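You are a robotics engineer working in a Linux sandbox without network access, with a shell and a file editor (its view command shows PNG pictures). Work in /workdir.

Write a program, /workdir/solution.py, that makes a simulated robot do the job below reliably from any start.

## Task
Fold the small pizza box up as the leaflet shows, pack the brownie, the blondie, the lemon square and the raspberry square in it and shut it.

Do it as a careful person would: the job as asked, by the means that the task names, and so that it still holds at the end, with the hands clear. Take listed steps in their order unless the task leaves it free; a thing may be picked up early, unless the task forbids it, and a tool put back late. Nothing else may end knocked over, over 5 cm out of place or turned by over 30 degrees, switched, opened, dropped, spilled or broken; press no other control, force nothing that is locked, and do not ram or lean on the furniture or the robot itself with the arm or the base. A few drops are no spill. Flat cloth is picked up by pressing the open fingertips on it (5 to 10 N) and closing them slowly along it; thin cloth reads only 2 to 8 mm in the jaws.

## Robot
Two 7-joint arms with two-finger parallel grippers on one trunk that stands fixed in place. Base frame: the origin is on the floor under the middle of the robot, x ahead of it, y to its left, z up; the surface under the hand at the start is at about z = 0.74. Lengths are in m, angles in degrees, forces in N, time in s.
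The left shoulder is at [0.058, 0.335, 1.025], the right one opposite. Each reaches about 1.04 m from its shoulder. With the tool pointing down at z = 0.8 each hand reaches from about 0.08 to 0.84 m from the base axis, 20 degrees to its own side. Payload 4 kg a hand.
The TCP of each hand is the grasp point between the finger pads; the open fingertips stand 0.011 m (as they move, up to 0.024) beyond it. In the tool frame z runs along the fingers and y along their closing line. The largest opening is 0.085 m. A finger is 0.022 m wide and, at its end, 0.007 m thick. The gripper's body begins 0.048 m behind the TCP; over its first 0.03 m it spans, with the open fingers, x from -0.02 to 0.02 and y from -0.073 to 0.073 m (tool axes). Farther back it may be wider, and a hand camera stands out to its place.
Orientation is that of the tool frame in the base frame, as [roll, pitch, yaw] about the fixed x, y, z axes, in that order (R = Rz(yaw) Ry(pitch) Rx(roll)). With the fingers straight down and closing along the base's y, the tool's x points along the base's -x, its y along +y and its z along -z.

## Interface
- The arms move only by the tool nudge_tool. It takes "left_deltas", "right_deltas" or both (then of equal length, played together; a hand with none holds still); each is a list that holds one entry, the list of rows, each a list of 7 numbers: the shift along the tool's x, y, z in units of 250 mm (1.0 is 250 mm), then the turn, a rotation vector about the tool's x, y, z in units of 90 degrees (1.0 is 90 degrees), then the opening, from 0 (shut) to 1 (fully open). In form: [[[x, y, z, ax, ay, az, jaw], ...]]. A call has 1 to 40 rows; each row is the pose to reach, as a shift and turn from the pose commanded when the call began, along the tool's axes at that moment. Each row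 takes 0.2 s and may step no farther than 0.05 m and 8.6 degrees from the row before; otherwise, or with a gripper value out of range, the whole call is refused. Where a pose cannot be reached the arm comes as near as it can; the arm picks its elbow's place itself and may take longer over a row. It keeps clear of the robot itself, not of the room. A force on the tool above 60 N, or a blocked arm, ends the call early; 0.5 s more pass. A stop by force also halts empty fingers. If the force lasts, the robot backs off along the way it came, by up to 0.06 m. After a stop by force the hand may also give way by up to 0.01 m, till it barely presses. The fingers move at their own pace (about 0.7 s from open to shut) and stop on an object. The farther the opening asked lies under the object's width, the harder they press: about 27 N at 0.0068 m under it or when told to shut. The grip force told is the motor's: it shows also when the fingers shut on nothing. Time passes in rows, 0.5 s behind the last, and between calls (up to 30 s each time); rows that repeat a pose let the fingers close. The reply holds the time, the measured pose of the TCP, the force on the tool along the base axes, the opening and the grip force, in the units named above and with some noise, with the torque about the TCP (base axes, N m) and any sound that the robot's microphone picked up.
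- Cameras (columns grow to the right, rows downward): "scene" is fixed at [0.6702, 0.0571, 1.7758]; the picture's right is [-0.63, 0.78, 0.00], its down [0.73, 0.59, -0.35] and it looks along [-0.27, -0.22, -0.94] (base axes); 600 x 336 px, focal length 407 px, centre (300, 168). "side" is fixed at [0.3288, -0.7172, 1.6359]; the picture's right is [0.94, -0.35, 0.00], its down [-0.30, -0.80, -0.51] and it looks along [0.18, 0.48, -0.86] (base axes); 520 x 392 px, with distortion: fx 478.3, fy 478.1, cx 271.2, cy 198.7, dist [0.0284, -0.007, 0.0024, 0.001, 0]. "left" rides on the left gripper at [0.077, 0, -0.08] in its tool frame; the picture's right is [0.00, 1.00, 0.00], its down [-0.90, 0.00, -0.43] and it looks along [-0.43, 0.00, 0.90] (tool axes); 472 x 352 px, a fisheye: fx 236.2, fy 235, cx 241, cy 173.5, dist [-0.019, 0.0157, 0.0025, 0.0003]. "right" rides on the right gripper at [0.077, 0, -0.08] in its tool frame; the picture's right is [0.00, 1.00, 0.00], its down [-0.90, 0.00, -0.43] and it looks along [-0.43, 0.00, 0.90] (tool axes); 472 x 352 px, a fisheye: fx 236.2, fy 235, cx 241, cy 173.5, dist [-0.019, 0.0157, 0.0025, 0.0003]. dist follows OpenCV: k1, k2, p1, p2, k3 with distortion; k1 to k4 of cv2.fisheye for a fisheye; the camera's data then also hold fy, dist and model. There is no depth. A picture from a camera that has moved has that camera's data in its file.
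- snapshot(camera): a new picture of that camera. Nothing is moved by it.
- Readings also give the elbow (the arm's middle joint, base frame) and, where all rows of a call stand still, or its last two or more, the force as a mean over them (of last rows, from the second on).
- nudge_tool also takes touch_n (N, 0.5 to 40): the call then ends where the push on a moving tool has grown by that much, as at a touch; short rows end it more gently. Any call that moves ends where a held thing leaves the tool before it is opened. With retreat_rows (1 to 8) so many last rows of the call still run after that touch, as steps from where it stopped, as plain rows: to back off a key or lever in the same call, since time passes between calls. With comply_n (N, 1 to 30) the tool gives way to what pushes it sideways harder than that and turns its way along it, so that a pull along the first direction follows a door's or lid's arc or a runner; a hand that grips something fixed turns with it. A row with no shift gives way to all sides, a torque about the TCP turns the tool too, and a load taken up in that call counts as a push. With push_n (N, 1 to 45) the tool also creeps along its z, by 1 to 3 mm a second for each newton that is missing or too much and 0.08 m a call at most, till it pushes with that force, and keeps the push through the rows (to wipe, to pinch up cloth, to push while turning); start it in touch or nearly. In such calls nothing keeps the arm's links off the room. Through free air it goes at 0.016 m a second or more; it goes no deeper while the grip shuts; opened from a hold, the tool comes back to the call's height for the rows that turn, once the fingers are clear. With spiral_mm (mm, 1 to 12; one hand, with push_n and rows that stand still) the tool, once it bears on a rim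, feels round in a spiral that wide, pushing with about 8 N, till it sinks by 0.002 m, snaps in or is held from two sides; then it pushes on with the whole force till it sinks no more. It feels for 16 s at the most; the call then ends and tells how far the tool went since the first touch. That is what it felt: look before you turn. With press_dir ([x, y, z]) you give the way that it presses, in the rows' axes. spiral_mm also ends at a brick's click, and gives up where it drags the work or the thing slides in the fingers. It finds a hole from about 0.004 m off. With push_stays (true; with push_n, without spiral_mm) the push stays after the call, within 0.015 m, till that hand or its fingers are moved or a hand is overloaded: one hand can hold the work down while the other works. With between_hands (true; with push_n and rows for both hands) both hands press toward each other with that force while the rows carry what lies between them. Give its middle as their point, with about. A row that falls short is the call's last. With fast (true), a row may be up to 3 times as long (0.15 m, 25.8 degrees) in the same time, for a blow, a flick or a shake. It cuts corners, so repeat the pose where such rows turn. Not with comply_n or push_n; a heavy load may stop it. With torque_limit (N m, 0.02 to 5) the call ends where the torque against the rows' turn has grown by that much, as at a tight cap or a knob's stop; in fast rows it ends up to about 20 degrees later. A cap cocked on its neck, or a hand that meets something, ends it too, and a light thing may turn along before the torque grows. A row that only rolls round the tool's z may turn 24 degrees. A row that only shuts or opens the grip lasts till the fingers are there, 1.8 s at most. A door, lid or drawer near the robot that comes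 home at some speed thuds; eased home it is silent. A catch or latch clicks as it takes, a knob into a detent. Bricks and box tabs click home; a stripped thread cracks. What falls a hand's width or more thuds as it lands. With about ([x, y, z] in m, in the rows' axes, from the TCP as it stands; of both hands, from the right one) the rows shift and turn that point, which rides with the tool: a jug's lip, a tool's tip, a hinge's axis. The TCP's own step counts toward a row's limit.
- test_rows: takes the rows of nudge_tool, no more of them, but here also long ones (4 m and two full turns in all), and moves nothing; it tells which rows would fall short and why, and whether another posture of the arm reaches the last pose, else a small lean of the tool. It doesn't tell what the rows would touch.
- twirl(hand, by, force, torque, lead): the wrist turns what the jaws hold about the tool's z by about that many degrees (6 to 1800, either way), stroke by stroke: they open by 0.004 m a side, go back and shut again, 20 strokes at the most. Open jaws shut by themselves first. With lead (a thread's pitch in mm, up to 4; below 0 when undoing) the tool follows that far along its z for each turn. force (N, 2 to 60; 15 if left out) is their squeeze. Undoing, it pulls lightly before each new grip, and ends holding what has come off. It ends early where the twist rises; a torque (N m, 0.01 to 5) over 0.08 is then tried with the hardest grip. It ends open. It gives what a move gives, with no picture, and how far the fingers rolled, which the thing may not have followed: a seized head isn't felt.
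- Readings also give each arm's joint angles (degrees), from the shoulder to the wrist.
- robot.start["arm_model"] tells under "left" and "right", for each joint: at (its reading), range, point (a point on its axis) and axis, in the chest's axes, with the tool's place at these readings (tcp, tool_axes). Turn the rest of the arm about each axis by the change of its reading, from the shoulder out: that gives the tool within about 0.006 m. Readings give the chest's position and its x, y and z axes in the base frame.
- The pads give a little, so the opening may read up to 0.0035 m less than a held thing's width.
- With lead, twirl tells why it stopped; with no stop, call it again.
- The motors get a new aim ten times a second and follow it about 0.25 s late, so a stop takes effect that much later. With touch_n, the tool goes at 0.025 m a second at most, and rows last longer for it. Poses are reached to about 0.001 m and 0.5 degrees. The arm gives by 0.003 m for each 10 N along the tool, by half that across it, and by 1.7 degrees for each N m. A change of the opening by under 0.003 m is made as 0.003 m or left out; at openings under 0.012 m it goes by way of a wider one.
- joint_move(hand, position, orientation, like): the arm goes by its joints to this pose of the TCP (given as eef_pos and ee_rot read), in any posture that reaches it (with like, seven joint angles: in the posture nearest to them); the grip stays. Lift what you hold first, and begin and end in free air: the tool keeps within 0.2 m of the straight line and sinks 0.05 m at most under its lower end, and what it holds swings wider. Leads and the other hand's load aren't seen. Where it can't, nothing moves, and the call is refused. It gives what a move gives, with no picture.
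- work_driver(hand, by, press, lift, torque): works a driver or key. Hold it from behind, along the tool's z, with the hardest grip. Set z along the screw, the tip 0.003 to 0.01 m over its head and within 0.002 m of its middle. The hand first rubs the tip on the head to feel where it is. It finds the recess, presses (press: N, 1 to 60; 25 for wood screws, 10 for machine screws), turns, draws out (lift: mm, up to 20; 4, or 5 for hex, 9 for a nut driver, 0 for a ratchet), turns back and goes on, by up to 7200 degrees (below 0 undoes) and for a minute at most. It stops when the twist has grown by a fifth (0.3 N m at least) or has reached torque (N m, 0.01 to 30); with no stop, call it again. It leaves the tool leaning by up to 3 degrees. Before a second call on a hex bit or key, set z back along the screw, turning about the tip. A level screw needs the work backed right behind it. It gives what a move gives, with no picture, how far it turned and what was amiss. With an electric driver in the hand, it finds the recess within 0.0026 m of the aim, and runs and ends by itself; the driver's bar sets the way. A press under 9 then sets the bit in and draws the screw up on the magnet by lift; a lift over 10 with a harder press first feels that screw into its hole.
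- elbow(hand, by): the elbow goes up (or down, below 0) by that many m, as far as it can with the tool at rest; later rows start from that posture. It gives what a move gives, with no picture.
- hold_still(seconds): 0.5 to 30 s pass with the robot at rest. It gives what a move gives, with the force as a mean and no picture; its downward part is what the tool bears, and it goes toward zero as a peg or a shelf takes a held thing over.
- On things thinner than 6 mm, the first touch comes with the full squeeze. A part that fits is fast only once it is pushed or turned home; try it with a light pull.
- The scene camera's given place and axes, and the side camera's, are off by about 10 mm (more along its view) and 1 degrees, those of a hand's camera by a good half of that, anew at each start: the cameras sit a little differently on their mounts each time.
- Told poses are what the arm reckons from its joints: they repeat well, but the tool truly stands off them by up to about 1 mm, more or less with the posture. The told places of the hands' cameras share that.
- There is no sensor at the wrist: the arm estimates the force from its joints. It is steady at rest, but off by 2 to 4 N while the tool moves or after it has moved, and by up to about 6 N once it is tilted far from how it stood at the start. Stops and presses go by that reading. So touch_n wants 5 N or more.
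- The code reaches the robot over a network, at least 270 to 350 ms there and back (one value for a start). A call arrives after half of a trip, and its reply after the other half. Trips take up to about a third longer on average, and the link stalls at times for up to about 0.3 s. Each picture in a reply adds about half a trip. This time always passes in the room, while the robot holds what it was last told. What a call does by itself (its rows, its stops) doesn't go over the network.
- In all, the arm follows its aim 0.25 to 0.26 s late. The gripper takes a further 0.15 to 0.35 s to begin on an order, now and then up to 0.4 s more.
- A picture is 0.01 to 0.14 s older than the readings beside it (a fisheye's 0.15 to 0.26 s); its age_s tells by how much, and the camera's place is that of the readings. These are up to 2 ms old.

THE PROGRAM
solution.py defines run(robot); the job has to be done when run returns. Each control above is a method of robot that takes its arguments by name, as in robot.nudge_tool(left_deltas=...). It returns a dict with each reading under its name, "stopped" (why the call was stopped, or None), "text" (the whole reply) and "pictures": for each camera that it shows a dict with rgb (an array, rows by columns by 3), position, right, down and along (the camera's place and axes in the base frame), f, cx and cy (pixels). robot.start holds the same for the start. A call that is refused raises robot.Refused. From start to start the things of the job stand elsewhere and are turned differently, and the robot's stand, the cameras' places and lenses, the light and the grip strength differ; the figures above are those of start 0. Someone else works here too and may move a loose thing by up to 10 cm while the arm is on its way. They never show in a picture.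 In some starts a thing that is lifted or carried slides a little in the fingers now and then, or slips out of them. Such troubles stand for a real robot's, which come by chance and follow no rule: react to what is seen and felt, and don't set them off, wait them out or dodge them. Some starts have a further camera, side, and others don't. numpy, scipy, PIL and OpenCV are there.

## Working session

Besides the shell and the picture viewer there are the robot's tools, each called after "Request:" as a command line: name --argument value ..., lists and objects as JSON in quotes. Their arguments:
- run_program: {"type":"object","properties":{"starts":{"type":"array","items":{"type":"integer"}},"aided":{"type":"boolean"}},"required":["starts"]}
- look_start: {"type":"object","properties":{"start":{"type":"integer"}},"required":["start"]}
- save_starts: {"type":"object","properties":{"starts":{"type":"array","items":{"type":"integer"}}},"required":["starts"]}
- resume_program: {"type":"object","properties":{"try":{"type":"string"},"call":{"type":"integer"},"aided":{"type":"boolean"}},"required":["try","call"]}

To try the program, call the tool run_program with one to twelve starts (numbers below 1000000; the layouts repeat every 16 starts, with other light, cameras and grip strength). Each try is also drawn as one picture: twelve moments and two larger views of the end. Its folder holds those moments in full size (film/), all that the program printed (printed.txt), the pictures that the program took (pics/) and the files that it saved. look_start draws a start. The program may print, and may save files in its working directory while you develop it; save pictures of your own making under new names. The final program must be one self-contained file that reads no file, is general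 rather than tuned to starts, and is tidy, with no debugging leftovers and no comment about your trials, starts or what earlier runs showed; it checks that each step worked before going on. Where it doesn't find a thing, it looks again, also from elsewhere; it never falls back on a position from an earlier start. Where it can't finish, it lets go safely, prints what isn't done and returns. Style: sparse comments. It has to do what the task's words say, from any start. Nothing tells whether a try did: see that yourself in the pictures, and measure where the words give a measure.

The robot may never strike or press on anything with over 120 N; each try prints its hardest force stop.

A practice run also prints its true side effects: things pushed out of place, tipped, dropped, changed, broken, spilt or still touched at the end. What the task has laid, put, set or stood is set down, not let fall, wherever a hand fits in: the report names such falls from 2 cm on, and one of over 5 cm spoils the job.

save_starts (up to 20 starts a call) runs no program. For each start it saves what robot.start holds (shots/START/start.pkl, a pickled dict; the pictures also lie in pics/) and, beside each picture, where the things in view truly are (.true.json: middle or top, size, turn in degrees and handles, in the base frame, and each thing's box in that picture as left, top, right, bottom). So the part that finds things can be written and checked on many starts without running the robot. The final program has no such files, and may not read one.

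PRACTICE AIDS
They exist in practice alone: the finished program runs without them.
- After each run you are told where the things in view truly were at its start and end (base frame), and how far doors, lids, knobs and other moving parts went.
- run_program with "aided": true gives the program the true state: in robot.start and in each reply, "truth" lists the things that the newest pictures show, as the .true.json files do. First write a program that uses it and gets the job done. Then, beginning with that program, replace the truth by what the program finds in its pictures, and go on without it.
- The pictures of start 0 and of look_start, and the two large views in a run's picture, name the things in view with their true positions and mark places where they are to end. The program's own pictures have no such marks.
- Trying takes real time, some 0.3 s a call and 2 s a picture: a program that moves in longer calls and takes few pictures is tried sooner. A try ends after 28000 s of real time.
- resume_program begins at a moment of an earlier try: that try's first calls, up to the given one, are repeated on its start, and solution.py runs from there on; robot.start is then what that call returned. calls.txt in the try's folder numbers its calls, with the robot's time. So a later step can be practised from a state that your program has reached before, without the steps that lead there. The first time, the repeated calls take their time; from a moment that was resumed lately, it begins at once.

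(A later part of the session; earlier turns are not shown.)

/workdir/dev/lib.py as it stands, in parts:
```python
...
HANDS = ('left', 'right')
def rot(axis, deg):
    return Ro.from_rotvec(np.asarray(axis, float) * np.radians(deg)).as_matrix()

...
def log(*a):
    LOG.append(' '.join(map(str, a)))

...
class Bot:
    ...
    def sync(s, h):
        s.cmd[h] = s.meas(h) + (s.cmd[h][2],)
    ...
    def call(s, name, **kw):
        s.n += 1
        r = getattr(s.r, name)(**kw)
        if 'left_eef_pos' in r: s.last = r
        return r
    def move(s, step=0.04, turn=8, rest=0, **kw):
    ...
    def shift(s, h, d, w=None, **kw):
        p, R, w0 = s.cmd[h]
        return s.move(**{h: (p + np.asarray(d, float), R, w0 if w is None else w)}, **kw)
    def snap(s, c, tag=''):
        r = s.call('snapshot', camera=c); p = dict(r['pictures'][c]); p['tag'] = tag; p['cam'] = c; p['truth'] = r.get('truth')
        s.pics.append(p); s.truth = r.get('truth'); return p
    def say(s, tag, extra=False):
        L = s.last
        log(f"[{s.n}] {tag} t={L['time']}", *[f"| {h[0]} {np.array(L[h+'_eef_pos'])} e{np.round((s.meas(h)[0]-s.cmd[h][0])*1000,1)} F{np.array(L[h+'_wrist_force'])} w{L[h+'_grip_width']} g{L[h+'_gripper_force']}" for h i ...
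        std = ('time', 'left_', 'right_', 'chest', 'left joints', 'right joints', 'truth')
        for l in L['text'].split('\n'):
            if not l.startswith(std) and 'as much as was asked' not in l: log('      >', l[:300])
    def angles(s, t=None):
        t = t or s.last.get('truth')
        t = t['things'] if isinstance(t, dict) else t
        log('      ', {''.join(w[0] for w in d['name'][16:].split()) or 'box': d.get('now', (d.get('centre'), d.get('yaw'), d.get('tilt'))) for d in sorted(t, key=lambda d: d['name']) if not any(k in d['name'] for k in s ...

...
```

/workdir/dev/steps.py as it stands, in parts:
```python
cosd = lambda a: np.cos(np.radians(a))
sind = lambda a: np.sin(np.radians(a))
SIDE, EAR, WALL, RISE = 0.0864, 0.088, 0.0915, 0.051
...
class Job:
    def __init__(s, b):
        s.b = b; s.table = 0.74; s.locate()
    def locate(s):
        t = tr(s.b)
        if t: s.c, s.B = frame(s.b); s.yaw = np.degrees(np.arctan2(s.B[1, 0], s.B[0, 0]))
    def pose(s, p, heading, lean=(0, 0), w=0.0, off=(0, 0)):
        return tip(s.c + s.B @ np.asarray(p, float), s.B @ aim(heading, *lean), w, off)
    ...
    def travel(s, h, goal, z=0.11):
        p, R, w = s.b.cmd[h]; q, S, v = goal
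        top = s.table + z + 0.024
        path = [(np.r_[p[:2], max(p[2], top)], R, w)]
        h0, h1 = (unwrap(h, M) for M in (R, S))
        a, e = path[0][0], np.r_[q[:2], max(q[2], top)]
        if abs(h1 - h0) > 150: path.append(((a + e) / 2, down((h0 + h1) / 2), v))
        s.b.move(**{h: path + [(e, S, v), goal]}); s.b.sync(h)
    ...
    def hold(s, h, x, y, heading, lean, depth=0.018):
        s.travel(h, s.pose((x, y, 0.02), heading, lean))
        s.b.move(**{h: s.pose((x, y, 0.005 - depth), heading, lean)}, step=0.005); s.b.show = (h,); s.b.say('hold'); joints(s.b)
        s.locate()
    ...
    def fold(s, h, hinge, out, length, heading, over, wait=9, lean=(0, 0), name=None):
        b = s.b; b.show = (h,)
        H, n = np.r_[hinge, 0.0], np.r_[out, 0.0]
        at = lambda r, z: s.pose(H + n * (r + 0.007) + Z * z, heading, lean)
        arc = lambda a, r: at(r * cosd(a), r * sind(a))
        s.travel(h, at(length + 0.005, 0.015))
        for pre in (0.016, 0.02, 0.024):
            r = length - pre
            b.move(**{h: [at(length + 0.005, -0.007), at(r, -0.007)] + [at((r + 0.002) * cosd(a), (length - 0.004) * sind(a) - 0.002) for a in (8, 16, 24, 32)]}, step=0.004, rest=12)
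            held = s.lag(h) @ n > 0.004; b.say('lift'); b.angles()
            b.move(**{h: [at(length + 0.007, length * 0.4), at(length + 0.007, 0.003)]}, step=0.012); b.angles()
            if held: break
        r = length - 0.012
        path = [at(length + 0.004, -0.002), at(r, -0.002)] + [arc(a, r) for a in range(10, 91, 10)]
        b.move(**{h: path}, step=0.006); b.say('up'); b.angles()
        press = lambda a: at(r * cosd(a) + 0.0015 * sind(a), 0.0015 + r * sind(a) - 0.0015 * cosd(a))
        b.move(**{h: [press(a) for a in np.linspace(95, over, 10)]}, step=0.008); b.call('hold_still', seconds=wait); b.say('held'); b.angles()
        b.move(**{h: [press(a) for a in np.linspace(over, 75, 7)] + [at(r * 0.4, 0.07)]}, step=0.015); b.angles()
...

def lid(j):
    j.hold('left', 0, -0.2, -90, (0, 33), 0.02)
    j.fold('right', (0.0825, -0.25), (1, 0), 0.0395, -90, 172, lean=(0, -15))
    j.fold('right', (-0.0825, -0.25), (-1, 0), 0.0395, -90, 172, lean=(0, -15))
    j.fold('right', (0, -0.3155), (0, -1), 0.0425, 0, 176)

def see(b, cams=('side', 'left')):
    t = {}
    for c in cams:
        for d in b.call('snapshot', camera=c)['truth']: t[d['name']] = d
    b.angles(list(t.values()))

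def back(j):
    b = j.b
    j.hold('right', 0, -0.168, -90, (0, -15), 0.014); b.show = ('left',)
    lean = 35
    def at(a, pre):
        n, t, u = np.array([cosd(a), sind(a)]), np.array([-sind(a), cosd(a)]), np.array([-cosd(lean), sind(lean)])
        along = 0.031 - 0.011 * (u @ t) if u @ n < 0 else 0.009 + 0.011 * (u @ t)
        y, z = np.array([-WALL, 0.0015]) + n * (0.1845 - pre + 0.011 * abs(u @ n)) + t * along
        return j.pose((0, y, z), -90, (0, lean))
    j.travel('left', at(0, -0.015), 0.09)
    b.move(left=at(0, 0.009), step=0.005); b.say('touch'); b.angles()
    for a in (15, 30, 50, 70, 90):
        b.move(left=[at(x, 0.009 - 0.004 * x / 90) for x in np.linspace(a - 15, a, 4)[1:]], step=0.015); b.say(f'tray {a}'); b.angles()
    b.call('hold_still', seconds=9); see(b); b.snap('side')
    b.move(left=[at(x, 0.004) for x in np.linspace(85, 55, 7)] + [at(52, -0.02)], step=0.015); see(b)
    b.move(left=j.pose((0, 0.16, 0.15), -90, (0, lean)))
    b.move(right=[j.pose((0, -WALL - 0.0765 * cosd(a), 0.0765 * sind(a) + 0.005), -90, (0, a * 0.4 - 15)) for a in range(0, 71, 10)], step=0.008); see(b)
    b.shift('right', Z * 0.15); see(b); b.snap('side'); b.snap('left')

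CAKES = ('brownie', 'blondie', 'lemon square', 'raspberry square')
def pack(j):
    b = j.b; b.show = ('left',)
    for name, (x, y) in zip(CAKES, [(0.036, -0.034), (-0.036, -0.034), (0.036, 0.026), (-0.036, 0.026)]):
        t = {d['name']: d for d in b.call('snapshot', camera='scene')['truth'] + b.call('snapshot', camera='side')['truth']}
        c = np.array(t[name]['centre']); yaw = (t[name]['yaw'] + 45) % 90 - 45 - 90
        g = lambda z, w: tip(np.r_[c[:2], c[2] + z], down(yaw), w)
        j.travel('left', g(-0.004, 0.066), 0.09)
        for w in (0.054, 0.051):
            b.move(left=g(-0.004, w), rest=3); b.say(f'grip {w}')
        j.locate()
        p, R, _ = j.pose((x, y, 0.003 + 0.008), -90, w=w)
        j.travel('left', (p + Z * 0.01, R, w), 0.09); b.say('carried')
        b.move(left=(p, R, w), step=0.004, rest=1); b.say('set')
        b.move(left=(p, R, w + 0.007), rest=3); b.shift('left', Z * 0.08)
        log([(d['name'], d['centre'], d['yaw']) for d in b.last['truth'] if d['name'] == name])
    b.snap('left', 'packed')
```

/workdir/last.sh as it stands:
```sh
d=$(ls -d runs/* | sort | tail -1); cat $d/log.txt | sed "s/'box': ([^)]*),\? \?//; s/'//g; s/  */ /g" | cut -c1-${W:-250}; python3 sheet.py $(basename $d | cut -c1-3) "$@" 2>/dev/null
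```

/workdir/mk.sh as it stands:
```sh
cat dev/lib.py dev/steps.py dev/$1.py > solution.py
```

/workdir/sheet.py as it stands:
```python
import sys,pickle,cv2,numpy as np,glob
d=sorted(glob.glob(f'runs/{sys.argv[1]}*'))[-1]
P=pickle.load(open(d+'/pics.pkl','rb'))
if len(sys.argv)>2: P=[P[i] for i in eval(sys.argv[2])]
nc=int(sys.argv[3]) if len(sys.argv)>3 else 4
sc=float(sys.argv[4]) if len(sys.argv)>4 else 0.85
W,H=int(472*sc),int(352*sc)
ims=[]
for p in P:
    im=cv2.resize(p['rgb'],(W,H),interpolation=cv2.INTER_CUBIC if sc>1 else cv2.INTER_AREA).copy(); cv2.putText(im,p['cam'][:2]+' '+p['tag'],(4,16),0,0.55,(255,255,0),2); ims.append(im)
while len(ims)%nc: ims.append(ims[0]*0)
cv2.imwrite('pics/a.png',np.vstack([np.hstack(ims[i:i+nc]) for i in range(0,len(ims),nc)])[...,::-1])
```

View /workdir/pics/a.png

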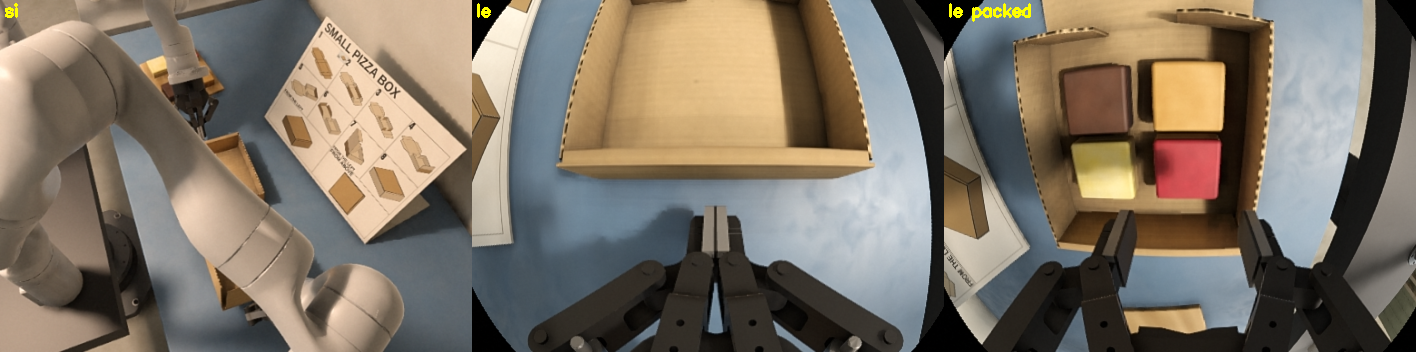

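```bash
cd /workdir
cat >> dev/steps.py <<'E'

def shut(j):
    b = j.b; b.show = ('right',)
    at = lambda y, z, lean=-30: j.pose((0, y, z), -90, (0, lean), off=(-0.011, 0))
    j.travel('right', at(-0.35, 0.03), 0.2)
    crease = lambda a: np.array([-WALL - RISE * cosd(a), 0.0015 + RISE * sind(a)])
    on = lambda a, e, s: crease(a) + s * np.array([-cosd(e), sind(e)])
    b.move(right=[at(-0.28, 0.025)] + [at(*on(a, e, 0.145)) for a, e in [(18, 15), (24, 30), (30, 45), (33, 60), (35, 75)]], step=0.02); see(b)
    b.move(right=[at(-0.135, 0.1), at(-0.155, 0.04), at(-0.155, 0.016)], step=0.02); b.say('behind'); see(b)
    def wall(a, r=0.04):
        return at(-WALL - r * cosd(a) - 0.0015 * sind(a), 0.0015 + r * sind(a) - 0.0015 * cosd(a))
    for a in (25, 45, 65, 85):
        b.move(right=[wall(a - 10), wall(a)] if a > 25 else wall(a), step=0.008); b.say(f'wall {a}'); see(b)
    b.snap('side'); b.snap('left'); log('CALL', b.n)
    b.show = HANDS
    top = lambda e, s=0.125: j.pose((0, *(on(86, e, s) + 0.0015 * np.array([-sind(e), -cosd(e)]))), 90, (0, 20), off=(0.011, 0))
    j.travel('left', top(100), 0.26)
    for es in ([110, 120, 130, 140], [150], [160], [166], [170], [174], [178], [181], [184]):
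        b.move(left=[top(e) for e in es], step=0.012); b.say(f'lid {es[-1]}'); see(b, ('side',))
    b.snap('side'); b.snap('left')
    b.move(right=wall(96), step=0.005); b.say('push'); see(b, ('side',))
    b.call('hold_still', seconds=12); see(b, ('side',)); log('CALL', b.n)
    b.move(right=at(-0.14, 0.04), step=0.01); b.say('back off'); see(b, ('side',))
    b.move(left=[top(175), top(150)], step=0.01); see(b); b.call('hold_still', seconds=10); see(b); b.snap('side'); b.snap('left')
E
cat > dev/e21.py <<'E'
def main(b):
    j = Job(b); b.mute = ('front', 'side', 'inner', 'top')
    b.cmd['right'] = b.cmd['right'][:2] + (0.0,)
    j.c = np.array([0.446, -0.2072, 0.74]); j.B = rot(Z, -1)
    j.travel('left', j.pose((0, 0.2, 0.15), 90, (0, 20)), 0.15)
    shut(j); log('CALL', b.n)
E
sh mk.sh e21
```

```text
(no output)
```

Request:
resume_program --try "030_start0" --call 236 --aided true

```text
start 0: the program ran to its end; ended at 751 s after 58 calls; force stops 0; side effects: bake box flap is still touched; bake box lid is still touched; picture: runs/031_start0/film.png
truly, at the start (base frame, m): small pizza box middle [0.404, -0.208, 0.741], turned -162.0 degrees; brownie middle [0.428, 0.1, 0.762], turned 12.0 degrees; small pizza box inside top [0.404, -0.209, 0.743], turned -162.0 degrees; blondie middle [0.513, 0.114, 0.762], turned 5.0 degrees; lemon square middle [0.412, 0.199, 0.762], turned 7.0 degrees; raspberry square middle [0.497, 0.213, 0.762], turned 14.0 degrees; small pizza box left side middle [0.51, -0.172, 0.741], turned to 0.0 degrees (shut 90.0, open 0.0); small pizza box left back ear middle [0.547, -0.283, 0.741], turned to 0.0 degrees (shut 90.0, open 0.0); small pizza box back wall middle [0.441, -0.319, 0.741], turned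 to -0.0 degrees (shut 90.0, open 0.0); small pizza box left front ear middle [0.473, -0.061, 0.741], turned to -0.0 degrees (shut 90.0, open 0.0); small pizza box front wall middle [0.367, -0.096, 0.741], turned to -0.0 degrees (shut 90.0, open 0.0); pizza box leaflet middle [0.76, -0.247, 0.873], turned -80.0 degrees; small pizza box left lid wing middle [0.574, -0.396, 0.741], turned to 0.0 degrees (shut 90.0, open 0.0); small pizza box wall top middle [0.358, -0.069, 0.741], turned to -0.0 degrees (shut 90.0, open 0.0); small pizza box right side middle [0.297, -0.243, 0.741], turned to 0.0 degrees (shut 90.0, open 0.0); small pizza box lid middle [0.476, -0.425, 0.741], turned to 0.0 degrees (shut 90.0, open 0.0)
truly, at the end (base frame, m): small pizza box middle [0.451, -0.129, 0.741], turned 178.0 degrees; brownie middle [0.485, -0.165, 0.755], turned -2.0 degrees; small pizza box inside top [0.451, -0.131, 0.743], turned 178.0 degrees; blondie middle [0.413, -0.163, 0.755], turned -1.0 degrees; lemon square middle [0.487, -0.106, 0.755], turned -2.0 degrees; raspberry square middle [0.416, -0.105, 0.755], turned -2.0 degrees; small pizza box lid middle [0.444, -0.329, 0.827], turned to 1.3 degrees (shut 90.0, open 0.0); small pizza box lid flap middle [0.443, -0.375, 0.882], turned to 140.1 degrees (shut 90.0, open 0.0); small pizza box left lid wing middle [0.523, -0.321, 0.844], turned to 100.7 degrees (shut 90.0, open 0.0); small pizza box right lid wing middle [0.367, -0.317, 0.844], turned to 101.6 degrees (shut 90.0, open 0.0); small pizza box right back ear middle [0.39, -0.218, 0.767], turned to 85.6 degrees (shut 90.0, open 0.0); small pizza box left back ear middle [0.506, -0.219, 0.767], turned to 91.3 degrees (shut 90.0, open 0.0); small pizza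 box back wall middle [0.447, -0.241, 0.757], turned to 37.6 degrees (shut 90.0, open 0.0); small pizza box right side middle [0.364, -0.127, 0.767], turned to 89.7 degrees (shut 90.0, open 0.0); small pizza box left side middle [0.537, -0.132, 0.767], turned to 90.6 degrees (shut 90.0, open 0.0); small pizza box wall top middle [0.453, -0.041, 0.793], turned to 88.2 degrees (shut 90.0, open 0.0)
truly, parts that move: small pizza box left side turns from 90 (shut) to 0 (open) degrees: 0 at the start, 0 to 90.7 on the way, 90.6 at the end; small pizza box left back ear turns from 90 (shut) to 0 (open) degrees: 0 at the start, 0 to 91.4 on the way, 91.3 at the end; small pizza box back wall turns from 90 (shut) to 0 (open) degrees: -0 at the start, -0 to 89.8 on the way, 37.6 at the end; small pizza box left front ear turns from 90 (shut) to 0 (open) degrees: -0 at the start, -0 to -0 on the way, -0 at the end; small pizza box front wall turns from 90 (shut) to 0 (open) degrees: -0 at the start, -0 to 89.5 on the way, 89.4 at the end; small pizza box left lid wing turns from 90 (shut) to 0 (open) degrees: 0 at the start, 0 to 100.8 on the way, 100.7 at the end; small pizza box wall top turns from 90 (shut) to 0 (open) degrees: -0 at the start, -0 to 88.3 on the way, 88.2 at the end; small pizza box right side turns from 90 (shut) to 0 (open) degrees: 0 at the start, 0 to 90.2 on the way, 89.7 at the end
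```

```bash
cd /workdir; sh last.sh "[0,1,2,3,4,5]" 3 0.8; grep -o "'box': ([^)]*)" runs/031_start0/log.txt | uniq
```

```text
 {bw: 60.6, lbe: 91.4, llw: 100.7, l: 3.6, lf: 103.0, rbe: 87.7, rlw: 101.7}
[7] behind t=686.7 | r [ 0.4429 -0.3845 0.7716] e[-0. -0.7 0.1] F[-2.4 -1.7 4.7] w0.0 g17.1 
 {bw: 30.3, lbe: 91.3, llw: 100.7, l: 1.3, lf: 146.8, rbe: 84.6, rlw: 101.6}
[10] wall 25 t=689.2 | r [ 0.4436 -0.3566 0.7722] e[ 0.2 0.6 -0.3] F[-0.5 -2.5 1.4] w0.0 g16.8 
 {bw: 30.5, lbe: 91.3, llw: 100.7, l: 1.2, lf: 146.8, rbe: 84.6, rlw: 101.6}
[13] wall 45 t=691.3 | r [ 0.4442 -0.3494 0.7848] e[0.7 0.3 0.6] F[-0.4 -3. -0.3] w0.0 g16.9 
 {bw: 34.4, lbe: 91.3, llw: 100.7, l: 1.2, lf: 144.2, rbe: 85.2, rlw: 101.6}
[16] wall 65 t=693.5 | r [ 0.444 -0.3382 0.7928] e[0.3 0.4 0.2] F[-0.4 -3.1 2.6] w0.0 g16.8 
 {bw: 37.2, lbe: 91.3, llw: 100.7, l: 1.2, lf: 142.6, rbe: 85.6, rlw: 101.6}
[19] wall 85 t=695.6 | r [ 0.4443 -0.3254 0.7973] e[ 0.4 -0.1 0.6] F[-0.9 -4. 4.5] w0.0 g21.8 
 {bw: 38.5, lbe: 91.3, llw: 100.7, l: 1.3, lf: 141.6, rbe: 85.7, rlw: 101.6}
CALL 23
[25] lid 140 t=703.6 | l [ 0.445 -0.2093 0.9001] e[-1. 0.2 -0.3] F[1.3 1.3 1.5] w0.0 g19.0 | r [ 0.4441 -0.3252 0.7969] e[0.2 0.1 0.2] F[-1.4 -2. 3.4] w0.0 g17.5 
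 {bw: 38.4, lbe: 91.3, llw: 100.7, l: 1.3, lf: 141.5, rbe: 85.7, rlw: 101.6}
[27] lid 150 t=705.3 | l [ 0.4458 -0.1962 0.882 ] e[-0.4 0.6 -0.7] F[1.1 0.7 0.7] w0.0 g19.1 | r [ 0.4441 -0.3252 0.7969] e[0.2 0.1 0.2] F[-1.3 -1.9 3.2] w0.0 g16.5 
 {bw: 38.4, lbe: 91.3, llw: 100.7, l: 1.3, lf: 141.5, rbe: 85.7, rlw: 101.6}
[29] lid 160 t=707.0 | l [ 0.4465 -0.1869 0.8624] e[ 0.2 0.5 -0.7] F[1.2 1.6 1.5] w0.0 g19.7 | r [ 0.4441 -0.3252 0.7969] e[0.2 0.1 0.2] F[-1.1 -1.9 3.1] w0.0 g16.5 
 {bw: 38.4, lbe: 91.3, llw: 100.7, l: 1.3, lf: 141.5, rbe: 85.7, rlw: 101.6}
[31] lid 166 t=708.6 | l [ 0.4461 -0.1833 0.8495] e[-0.3 0.1 -1.1] F[1.2 1.5 0.7] w0.0 g18.6 | r [ 0.4441 -0.3252 0.7969] e[0.2 0.1 0.2] F[-1.3 -1.9 3.4] w0.0 g16.7 
 {bw: 38.4, lbe: 91.3, llw: 100.7, l: 1.3, lf: 141.5, rbe: 85.7, rlw: 101.6}
[33] lid 170 t=710.1 | l [ 0.4457 -0.181 0.8416] e[-0.7 0.5 -0.5] F[0. 0.6 0.9] w0.0 g19.4 | r [ 0.4441 -0.3252 0.7969] e[0.2 0.1 0.2] F[-1.3 -2. 3.3] w0.0 g17.4 
 {bw: 38.4, lbe: 91.3, llw: 100.7, l: 1.3, lf: 141.5, rbe: 85.7, rlw: 101.6}
[35] lid 174 t=711.6 | l [ 0.4465 -0.1798 0.8331] e[ 0. 0.4 -0.4] F[0.2 1.6 1.5] w0.0 g19.0 | r [ 0.4441 -0.3252 0.7969] e[0.2 0.1 0.2] F[-1.1 -1.9 3.2] w0.0 g17.1 
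 {bw: 38.4, lbe: 91.3, llw: 100.7, l: 1.3, lf: 141.5, rbe: 85.7, rlw: 101.6}
[37] lid 178 t=713.0 | l [ 0.4461 -0.1794 0.8241] e[-0.4 0. -0.7] F[0.6 0.4 1.4] w0.0 g19.1 | r [ 0.4441 -0.3252 0.7969] e[0.2 0.1 0.2] F[-1.2 -1.9 3.3] w0.0 g16.8 
 {bw: 38.4, lbe: 91.3, llw: 100.7, l: 1.3, lf: 141.5, rbe: 85.7, rlw: 101.6}
[39] lid 181 t=714.5 | l [ 0.4455 -0.1788 0.8168] e[-1. 0.5 -1.4] F[1. 1.2 0.4] w0.0 g19.4 | r [ 0.4441 -0.3252 0.7969] e[0.2 0.1 0.2] F[-1.1 -2. 3.2] w0.0 g21.5 
 {bw: 38.4, lbe: 91.3, llw: 100.7, l: 1.3, lf: 141.5, rbe: 85.7, rlw: 101.6}
[41] lid 184 t=716.0 | l [ 0.4464 -0.1796 0.8115] e[-0.1 -0.1 -0.2] F[-0.5 0. -0.6] w0.0 g19.5 | r [ 0.4441 -0.3252 0.7969] e[0.2 0.1 0.2] F[-1.3 -1.8 3.5] w0.0 g17.2 
 {bw: 38.4, lbe: 91.3, llw: 100.7, l: 1.3, lf: 141.5, rbe: 85.7, rlw: 101.6}
[45] push t=718.6 | l [ 0.4463 -0.1795 0.8115] e[-0.2 0. -0.2] F[-0.5 0. -0.8] w0.0 g20.0 | r [ 0.4444 -0.3176 0.7976] e[0.3 0. 0.7] F[-0.4 -3.9 2. ] w0.0 g17.3 
 {bw: 38.6, lbe: 91.3, llw: 100.7, l: 1.3, lf: 141.3, rbe: 85.7, rlw: 101.6}
 {bw: 38.6, lbe: 91.3, llw: 100.7, l: 1.3, lf: 141.3, rbe: 85.7, rlw: 101.6}
CALL 48
[49] back off t=734.3 | l [ 0.4463 -0.1794 0.8115] e[-0.2 0.1 -0.2] F[-0.5 0.1 -0.7] w0.0 g19.5 | r [ 0.4437 -0.3684 0.7947] e[ 0.5 0.4 -0.8] F[-1.2 0.2 0.4] w0.0 g21.2 
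 {bw: 37.6, lbe: 91.3, llw: 100.7, l: 1.3, lf: 140.3, rbe: 85.6, rlw: 101.6}
 {bw: 37.6, lbe: 91.3, llw: 100.7, l: 1.3, lf: 140.2, rbe: 85.6, rlw: 101.6}
 {bw: 37.6, lbe: 91.3, llw: 100.7, l: 1.3, lf: 140.1, rbe: 85.6, rlw: 101.6}
CALL 58
'box': ([0.446, -0.199, 0.741], 179.0, 0)
'box': ([0.449, -0.13, 0.741], 179.0, 0)
'box': ([0.45, -0.103, 0.741], 178.0, 0)
'box': ([0.45, -0.104, 0.741], 179.0, 0)
'box': ([0.45, -0.099, 0.741], 179.0, 0)
'box': ([0.45, -0.089, 0.741], 178.0, 0)
'box': ([0.45, -0.082, 0.741], 179.0, 0)
'box': ([0.451, -0.129, 0.741], 178.0, 0)
```

```bash
cd /workdir
python3 - <<'E'
s=open('/workdir/dev/steps.py').read()
s=s[:s.index('def shut(j)')]
s+='''
def shut(j):
    b = j.b; b.show = ('right',)
    j.travel('left', j.pose((0.03, 0.095, 0.03), -90, (0, 35), off=(0.011, 0)), 0.1)
    at = lambda y, z, lean=-30: j.pose((0, y, z), -90, (0, lean), off=(-0.011, 0))
    j.travel('right', at(-0.35, 0.03), 0.2)
    crease = lambda a: np.array([-WALL - RISE * cosd(a), 0.0015 + RISE * sind(a)])
    on = lambda a, e, s: crease(a) + s * np.array([-cosd(e), sind(e)]) + 0.0015 * np.array([-sind(e), -cosd(e)])
    b.move(right=[at(-0.29, 0.03)] + [at(*on(a, a, 0.155)) for a in (15, 30, 45, 60, 75, 90)], step=0.025); b.say('up'); see(b)
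    for es in ([100, 110], [120, 130, 140], [150], [160], [164], [168], [172], [176], [180], [184]):
        b.move(right=[at(*on(90, e, 0.155 - 0.025 * min(1, (e - 90) / 50)), -25) for e in es], step=0.015); b.say(f'lid {es[-1]}'); see(b, ('left',))
    b.snap('side'); b.snap('left'); b.snap('right'); log('CALL', b.n)
    b.call('hold_still', seconds=15); see(b); log('CALL', b.n)
    b.move(right=[at(*on(90, e, 0.13), -25) for e in (178, 172, 165)], step=0.005); see(b)
    b.shift('right', Z * 0.1); see(b); b.call('hold_still', seconds=10); see(b); b.snap('side'); b.snap('left'); b.snap('right')
'''
open('/workdir/dev/steps.py','w').write(s)
E
cat > dev/e21.py <<'E'
def main(b):
    j = Job(b); b.mute = ('front', 'side', 'inner', 'top')
    b.cmd['right'] = b.cmd['right'][:2] + (0.0,)
    j.c = np.array([0.446, -0.2072, 0.74]); j.B = rot(Z, -1)
    shut(j); log('CALL', b.n)
E
sh mk.sh e21
```

```text
(no output)
```

Request:
resume_program --try "030_start0" --call 236 --aided true

```text
start 0: the program ran to its end; ended at 734 s after 43 calls; force stops 0; side effects: none; picture: runs/032_start0/film.png
truly, at the start (base frame, m): small pizza box middle [0.404, -0.208, 0.741], turned -162.0 degrees; brownie middle [0.428, 0.1, 0.762], turned 12.0 degrees; small pizza box inside top [0.404, -0.209, 0.743], turned -162.0 degrees; blondie middle [0.513, 0.114, 0.762], turned 5.0 degrees; lemon square middle [0.412, 0.199, 0.762], turned 7.0 degrees; raspberry square middle [0.497, 0.213, 0.762], turned 14.0 degrees; small pizza box left side middle [0.51, -0.172, 0.741], turned to 0.0 degrees (shut 90.0, open 0.0); small pizza box left back ear middle [0.547, -0.283, 0.741], turned to 0.0 degrees (shut 90.0, open 0.0); small pizza box back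 wall middle [0.441, -0.319, 0.741], turned to -0.0 degrees (shut 90.0, open 0.0); small pizza box left front ear middle [0.473, -0.061, 0.741], turned to -0.0 degrees (shut 90.0, open 0.0); small pizza box front wall middle [0.367, -0.096, 0.741], turned to -0.0 degrees (shut 90.0, open 0.0); pizza box leaflet middle [0.76, -0.247, 0.873], turned -80.0 degrees; small pizza box left lid wing middle [0.574, -0.396, 0.741], turned to 0.0 degrees (shut 90.0, open 0.0); small pizza box wall top middle [0.358, -0.069, 0.741], turned to -0.0 degrees (shut 90.0, open 0.0); small pizza box right side middle [0.297, -0.243, 0.741], turned to 0.0 degrees (shut 90.0, open 0.0); small pizza box lid middle [0.476, -0.425, 0.741], turned to 0.0 degrees (shut 90.0, open 0.0)
truly, at the end (base frame, m): small pizza box middle [0.446, -0.206, 0.741], turned 179.0 degrees; brownie middle [0.482, -0.241, 0.755], turned -1.0 degrees; small pizza box inside top [0.446, -0.208, 0.743], turned 179.0 degrees; blondie middle [0.41, -0.24, 0.755], turned -1.0 degrees; lemon square middle [0.483, -0.181, 0.755], turned -1.0 degrees; raspberry square middle [0.412, -0.181, 0.755], turned -1.0 degrees; small pizza box wall top middle [0.448, -0.118, 0.793], turned to 88.2 degrees (shut 90.0, open 0.0); small pizza box front wall middle [0.448, -0.115, 0.767], turned to 89.4 degrees (shut 90.0, open 0.0); small pizza box inner wall middle [0.448, -0.122, 0.768], turned to 91.0 degrees (shut 90.0, open 0.0); small pizza box lid flap middle [0.447, -0.16, 0.879], turned to 102.8 degrees (shut 90.0, open 0.0); small pizza box lid middle [0.446, -0.237, 0.845], turned to 60.2 degrees (shut 90.0, open 0.0); small pizza box left side middle [0.533, -0.208, 0.767], turned to 90.7 degrees (shut 90.0,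 open 0.0); small pizza box left lid wing middle [0.525, -0.223, 0.832], turned to 100.6 degrees (shut 90.0, open 0.0); small pizza box right lid wing middle [0.368, -0.221, 0.832], turned to 101.5 degrees (shut 90.0, open 0.0); small pizza box right side middle [0.36, -0.205, 0.767], turned to 89.7 degrees (shut 90.0, open 0.0); small pizza box back wall middle [0.445, -0.302, 0.767], turned to 82.0 degrees (shut 90.0, open 0.0)
truly, parts that move: small pizza box left side turns from 90 (shut) to 0 (open) degrees: 0 at the start, 0 to 90.7 on the way, 90.7 at the end; small pizza box left back ear turns from 90 (shut) to 0 (open) degrees: 0 at the start, 0 to 91.4 on the way, 89.7 at the end; small pizza box back wall turns from 90 (shut) to 0 (open) degrees: -0 at the start, -0 to 90.6 on the way, 82 at the end; small pizza box left front ear turns from 90 (shut) to 0 (open) degrees: -0 at the start, -0 to -0 on the way, -0 at the end; small pizza box front wall turns from 90 (shut) to 0 (open) degrees: -0 at the start, -0 to 89.4 on the way, 89.4 at the end; small pizza box left lid wing turns from 90 (shut) to 0 (open) degrees: 0 at the start, 0 to 103.4 on the way, 100.6 at the end; small pizza box wall top turns from 90 (shut) to 0 (open) degrees: -0 at the start, -0 to 88.2 on the way, 88.2 at the end; small pizza box right side turns from 90 (shut) to 0 (open) degrees: 0 at the start, 0 to 90.2 on the way, 89.7 at the end
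```

```bash
cd /workdir; sh last.sh "[0,1,2,3,4,5]" 3 0.8; grep -o "'box': ([^)]*)" runs/032_start0/log.txt | uniq
```

```text
[3] up t=679.0 | r [ 0.4453 -0.3217 0.9627] e[ 1.3 0.1 -0.3] F[-1.7 0.3 2.6] w0.0 g20.9 
 {bw: 84.5, llw: 100.7, l: 7.3, lf: 103.0, rlw: 101.6}
[6] lid 110 t=681.5 | r [ 0.4457 -0.2701 0.9463] e[ 0.8 0.6 -0.3] F[-1.6 -2.8 1.1] w0.0 g17.5 
 {bw: 90.5, llw: 100.7, l: 19.3, lf: 103.0, rlw: 101.6}
[8] lid 140 t=684.0 | r [ 0.4466 -0.2208 0.894 ] e[ 0.8 -0.5 -0.5] F[-1.4 -1.1 2.7] w0.0 g17.1 
 {bw: 90.5, llw: 100.6, l: 49.1, lf: 103.0, rlw: 101.6}
[10] lid 150 t=685.6 | r [ 0.4473 -0.2067 0.876 ] e[ 1.3 0.4 -0.1] F[-1.5 -1. 1.5] w0.0 g16.9 
 {bw: 90.5, llw: 100.6, l: 59.1, lf: 103.0, rlw: 101.5}
[12] lid 160 t=687.3 | r [ 0.4471 -0.1975 0.8551] e[ 0.9 -0.2 -0.6] F[-1.3 -2. 2.8] w0.0 g21.4 
 {bw: 90.5, llw: 100.6, l: 70.3, lf: 103.0, rlw: 101.5}
[14] lid 164 t=688.7 | r [ 0.4475 -0.194 0.8466] e[ 1.3 0.4 -0.5] F[-1.4 -0.8 3.3] w0.0 g16.9 
 {bw: 90.5, llw: 100.6, l: 75.2, lf: 102.9, rlw: 101.5}
[16] lid 168 t=690.2 | r [ 0.4474 -0.1924 0.8382] e[ 1.1 -0.3 -0.1] F[-0.7 -1.9 2.7] w0.0 g17.2 
 {bw: 90.5, llw: 100.6, l: 79.8, lf: 102.9, rlw: 101.5}
[18] lid 172 t=691.6 | r [ 0.4474 -0.1903 0.8289] e[ 1.1 0.1 -0.5] F[-0.6 -1. 3. ] w0.0 g17.1 
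 {bw: 90.5, llw: 100.6, l: 84.8, lf: 102.8, rlw: 101.5}
[20] lid 176 t=693.1 | r [ 0.447 -0.1897 0.8202] e[ 0.7 -0.4 -0.2] F[-0.6 -0.4 2.3] w0.0 g20.4 
 {bw: 90.4, llw: 100.6, l: 89.5, lf: 102.8, rlw: 101.5}
[22] lid 180 t=694.6 | r [ 0.4478 -0.1889 0.8149] e[1.5 0. 3.6] F[-3.6 -2.9 10.8] w0.0 g17.4 
 {bw: 90.5, llw: 100.6, l: 92.1, lf: 103.8, rlw: 101.5}
[24] lid 184 t=696.0 | r [ 0.4478 -0.189 0.8145] e[ 1.5 0.1 12.3] F[-7.9 -4.3 31.8] w0.0 g16.5 
 {bw: 90.6, llw: 100.6, l: 92.1, lf: 104.3, rlw: 101.5}
CALL 28
 {bw: 90.5, llw: 103.4, l: 92.4, lf: 107.2, rlw: 103.4}
CALL 31
 {bw: 86.5, llw: 100.6, l: 81.1, lf: 102.8, rlw: 101.5}
 {bw: 82.0, llw: 100.6, l: 60.2, lf: 102.8, rlw: 101.5}
 {bw: 82.0, llw: 100.6, l: 60.2, lf: 102.8, rlw: 101.5}
CALL 43
'box': ([0.446, -0.207, 0.741], 179.0, 0)
'box': ([0.446, -0.206, 0.741], 179.0, 0)
```

```bash
cd /workdir
python3 - <<'E'
s=open('/workdir/dev/steps.py').read()
s=s[:s.index('def lid(j)')]+s[s.index('def see(b'):s.index('def back(j)')]+s[s.index('CAKES ='):s.index('def shut(j)')]
old=s[s.index("        press = lambda a: at(r * cosd(a)"):s.index("        b.move(**{h: [press(a) for a in np.linspace(95, over, 10)]}")]
s=s.replace(old,"""        s.locate()
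        def press(a):
            q = r + 0.014 * np.clip((a - 125) / 40, 0, 1) * (length < 0.045)
            return at(q * cosd(a) + 0.0015 * sind(a), 0.0015 + min(q, length) * sind(a) - 0.0015 * cosd(a))
""",1)
s=s.replace("""        r = length - 0.012
        path = [at(length + 0.004""","""        r = length - 0.012; s.locate()
        path = [at(length + 0.004""")
s+='''
def lid(j):
    j.hold('left', 0, -0.222, -90, (0, 36), 0.026)
    j.fold('right', (0.0825, -0.226), (1, 0), 0.0395, -90, 168, lean=(0, -18)); j.locate()
    j.fold('right', (-0.0825, -0.226), (-1, 0), 0.0395, -90, 168, lean=(0, -18)); j.locate()
    j.fold('right', (0, -0.3155), (0, -1), 0.0425, 0, 112)

def back(j):
    b = j.b
    b.shift('left', Z * 0.045); b.sync('left'); j.locate()
    j.travel('left', j.pose((0, 0.14, 0.1), -90, (0, 35)))
    j.hold('right', 0, -0.168, -90, (0, -15), 0.014); b.show = ('left',)
    lean = 35
    def at(a, pre):
        n, t, u = np.array([cosd(a), sind(a)]), np.array([-sind(a), cosd(a)]), np.array([-cosd(lean), sind(lean)])
        along = 0.031 - 0.011 * (u @ t) if u @ n < 0 else 0.009 + 0.011 * (u @ t)
        y, z = np.array([-WALL, 0.0015]) + n * (0.1845 - pre + 0.011 * abs(u @ n)) + t * along
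        return j.pose((0, y, z), -90, (0, lean))
    j.travel('left', at(0, -0.015), 0.09)
    b.move(left=at(0, 0.008), step=0.005); b.say('touch')
    b.move(left=[at(x, 0.008 - 0.003 * x / 90) for x in range(5, 91, 5)], step=0.02); b.say(f'tray'); b.angles()
    b.call('hold_still', seconds=9)
    L = [at(a, 0.005) for a in range(80, -1, -10)] + [at(0, 0), at(0, -0.01)]
    Rr = [b.cmd['right']] * 6 + [j.pose((0, -WALL - 0.0765 * cosd(a), 0.0765 * sind(a) + 0.005), -90, (0, a * 0.4 - 15)) for a in range(0, 71, 14)]
    b.move(left=L, right=Rr, step=0.048); see(b)
    b.shift('right', Z * 0.15); j.travel('right', j.pose((0, -0.37, 0.15), 0, (0, -20)), 0.2); see(b); j.locate()

def shut(j):
    b = j.b; b.show = HANDS; j.locate()
    crease = lambda a: np.array([-WALL - RISE * cosd(a), 0.0015 + RISE * sind(a)])
    on = lambda a, e, s: crease(a) + s * np.array([-cosd(e), sind(e)]) + 0.0015 * np.array([-sind(e), -cosd(e)])
    at = lambda y, z, lean=-30, w=0.0: j.pose((0, y, z), 0, (0, lean), w, off=(0, -w / 2 - 0.007))
    push = lambda y, z: j.pose((0, y, z), -90, (0, 20), off=(0.011, 0))
    j.travel('left', j.pose((0, 0.096, 0.03), -90, (0, 35), off=(0.011, 0)), 0.1)
    j.travel('right', at(-0.36, 0.03), 0.15)
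    b.move(right=[at(-0.295, 0.025)] + [at(*on(a, a, 0.16)) for a in (15, 30, 45, 60, 75, 90)] + [at(*on(90, 110, 0.155))], step=0.025); b.say('up'); see(b, ('left',))
    b.move(left=push(0.14, 0.09))
    b.move(right=[at(*on(90, e, s), -30, w) for e, s, w in [(120, .13, .02), (130, .11, .05), (140, .09, .082), (150, .075, .082), (160, .072, .082)]], step=0.015); see(b, ('left',))
    def clamp(phi, gap=-0.001):
        y, z = on(90, 180 - phi, 0.072)
        return at(y, z, -phi - 10, (y + 0.093 + gap) / cosd(phi + 10) - 0.007)
    b.move(right=clamp(17), step=0.005, rest=3); b.say('clamp'); see(b, ('left',)); b.snap('side'); b.snap('left'); log('CALL', b.n)
    b.move(left=[push(0.112, 0.088), push(0.097, 0.082), push(0.085, 0.074), push(0.066, 0.07)], step=0.005); b.say('flap'); see(b, ('left',)); b.snap('left')
    for phi, y, z in [(14, 0.067, 0.064), (11, 0.07, 0.062), (8, 0.074, 0.062)]:
        b.move(left=push(y, z), right=clamp(phi), step=0.004); b.say(f'down {phi}'); see(b, ('left',))
    b.move(left=push(0.11, 0.07), step=0.01); see(b, ('left',))
    b.move(right=[clamp(a) for a in (4, 0, -4)], step=0.004); b.say('closed'); see(b, ('left',))
    b.call('hold_still', seconds=10)
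    b.move(right=[clamp(0, 0.008), clamp(12, 0.008)], step=0.004, rest=2); b.shift('right', Z * 0.1); see(b)
    b.call('hold_still', seconds=20); see(b); b.snap('side'); b.snap('left')
'''
open('/workdir/dev/steps.py','w').write(s)
E
cat > dev/e22.py <<'E'
def main(b):
    j = Job(b); b.mute = ('front', 'side', 'ear', 'inner', 'top')
    b.cmd['right'] = b.cmd['right'][:2] + (0.0,)
    b.snap('side'); j.locate(); log(j.c, j.yaw)
    j.travel('right', j.pose((0.1, -0.36, 0.1), -90)); b.shift('left', Z * 0.08)
    lid(j); log('CALL', b.n); back(j); log('CALL', b.n); pack(j); log('CALL', b.n); shut(j)
E
sed -i "s/b.say(f'grip {w}')/pass/; s/; b.say('carried')//; s/; b.say('set')//" dev/steps.py
sh mk.sh e22
```

```text
(no output)
```

Request:
resume_program --try "025_start0" --call 124 --aided true

```text
start 0: the program ran to its end; ended at 656 s after 112 calls; force stops 0; side effects: none; picture: runs/033_start0/film.png
truly, at the start (base frame, m): small pizza box middle [0.404, -0.208, 0.741], turned -162.0 degrees; brownie middle [0.428, 0.1, 0.762], turned 12.0 degrees; small pizza box inside top [0.404, -0.209, 0.743], turned -162.0 degrees; blondie middle [0.513, 0.114, 0.762], turned 5.0 degrees; lemon square middle [0.412, 0.199, 0.762], turned 7.0 degrees; raspberry square middle [0.497, 0.213, 0.762], turned 14.0 degrees; small pizza box left side middle [0.51, -0.172, 0.741], turned to 0.0 degrees (shut 90.0, open 0.0); small pizza box left back ear middle [0.547, -0.283, 0.741], turned to 0.0 degrees (shut 90.0, open 0.0); small pizza box back wall middle [0.441, -0.319, 0.741], turned to -0.0 degrees (shut 90.0, open 0.0); small pizza box left front ear middle [0.473, -0.061, 0.741], turned to -0.0 degrees (shut 90.0, open 0.0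); small pizza box front wall middle [0.367, -0.096, 0.741], turned to -0.0 degrees (shut 90.0, open 0.0); pizza box leaflet middle [0.76, -0.247, 0.873], turned -80.0 degrees; small pizza box left lid wing middle [0.574, -0.396, 0.741], turned to 0.0 degrees (shut 90.0, open 0.0); small pizza box wall top middle [0.358, -0.069, 0.741], turned to -0.0 degrees (shut 90.0, open 0.0); small pizza box right side middle [0.297, -0.243, 0.741], turned to 0.0 degrees (shut 90.0, open 0.0); small pizza box lid middle [0.476, -0.425, 0.741], turned to 0.0 degrees (shut 90.0, open 0.0)
truly, at the end (base frame, m): small pizza box middle [0.441, -0.205, 0.741], turned 180.0 degrees; small pizza box wall top middle [0.441, -0.117, 0.793], turned to 88.2 degrees (shut 90.0, open 0.0); small pizza box lid flap middle [0.441, -0.125, 0.793], turned to 93.0 degrees (shut 90.0, open 0.0); small pizza box front wall middle [0.441, -0.114, 0.767], turned to 89.4 degrees (shut 90.0, open 0.0); small pizza box inner wall middle [0.441, -0.121, 0.768], turned to 91.0 degrees (shut 90.0, open 0.0); small pizza box lid middle [0.441, -0.212, 0.803], turned to 84.4 degrees (shut 90.0, open 0.0); small pizza box back wall middle [0.441, -0.298, 0.767], turned to 88.5 degrees (shut 90.0, open 0.0); small pizza box right lid wing middle [0.339, -0.209, 0.806], turned to -5.5 degrees (shut 90.0, open 0.0); small pizza box left lid wing middle [0.519, -0.207, 0.784], turned to 99.6 degrees (shut 90.0, open 0.0); small pizza box right side middle [0.354, -0.205, 0.767], turned to 89.1 degrees (shut 90.0, open 0.0); small pizza box left side middle [0.527, -0.205, 0.767], turned to 90.7 degrees (shut 90.0, open 0.0); cooling board middle [0.463, 0.156, 0.745], turned 9.0 degrees; pizza box leaflet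 middle [0.76, -0.247, 0.873], turned -80.0 degrees
truly, parts that move: small pizza box left side turns from 90 (shut) to 0 (open) degrees: 0 at the start, 0 to 90.7 on the way, 90.7 at the end; small pizza box left back ear turns from 90 (shut) to 0 (open) degrees: 0 at the start, 0 to 92.4 on the way, 89.5 at the end; small pizza box back wall turns from 90 (shut) to 0 (open) degrees: -0 at the start, -0.2 to 90.5 on the way, 88.5 at the end; small pizza box left front ear turns from 90 (shut) to 0 (open) degrees: -0 at the start, -0 to 90 on the way, 89.6 at the end; small pizza box front wall turns from 90 (shut) to 0 (open) degrees: -0 at the start, -0 to 90.5 on the way, 89.4 at the end; small pizza box left lid wing turns from 90 (shut) to 0 (open) degrees: 0 at the start, 0 to 169.9 on the way, 99.6 at the end; small pizza box wall top turns from 90 (shut) to 0 (open) degrees: -0 at the start, -0 to 88.4 on the way, 88.2 at the end; small pizza box right side turns from 90 (shut) to 0 (open) degrees: 0 at the start, 0 to 91.5 on the way, 89.1 at the end
```

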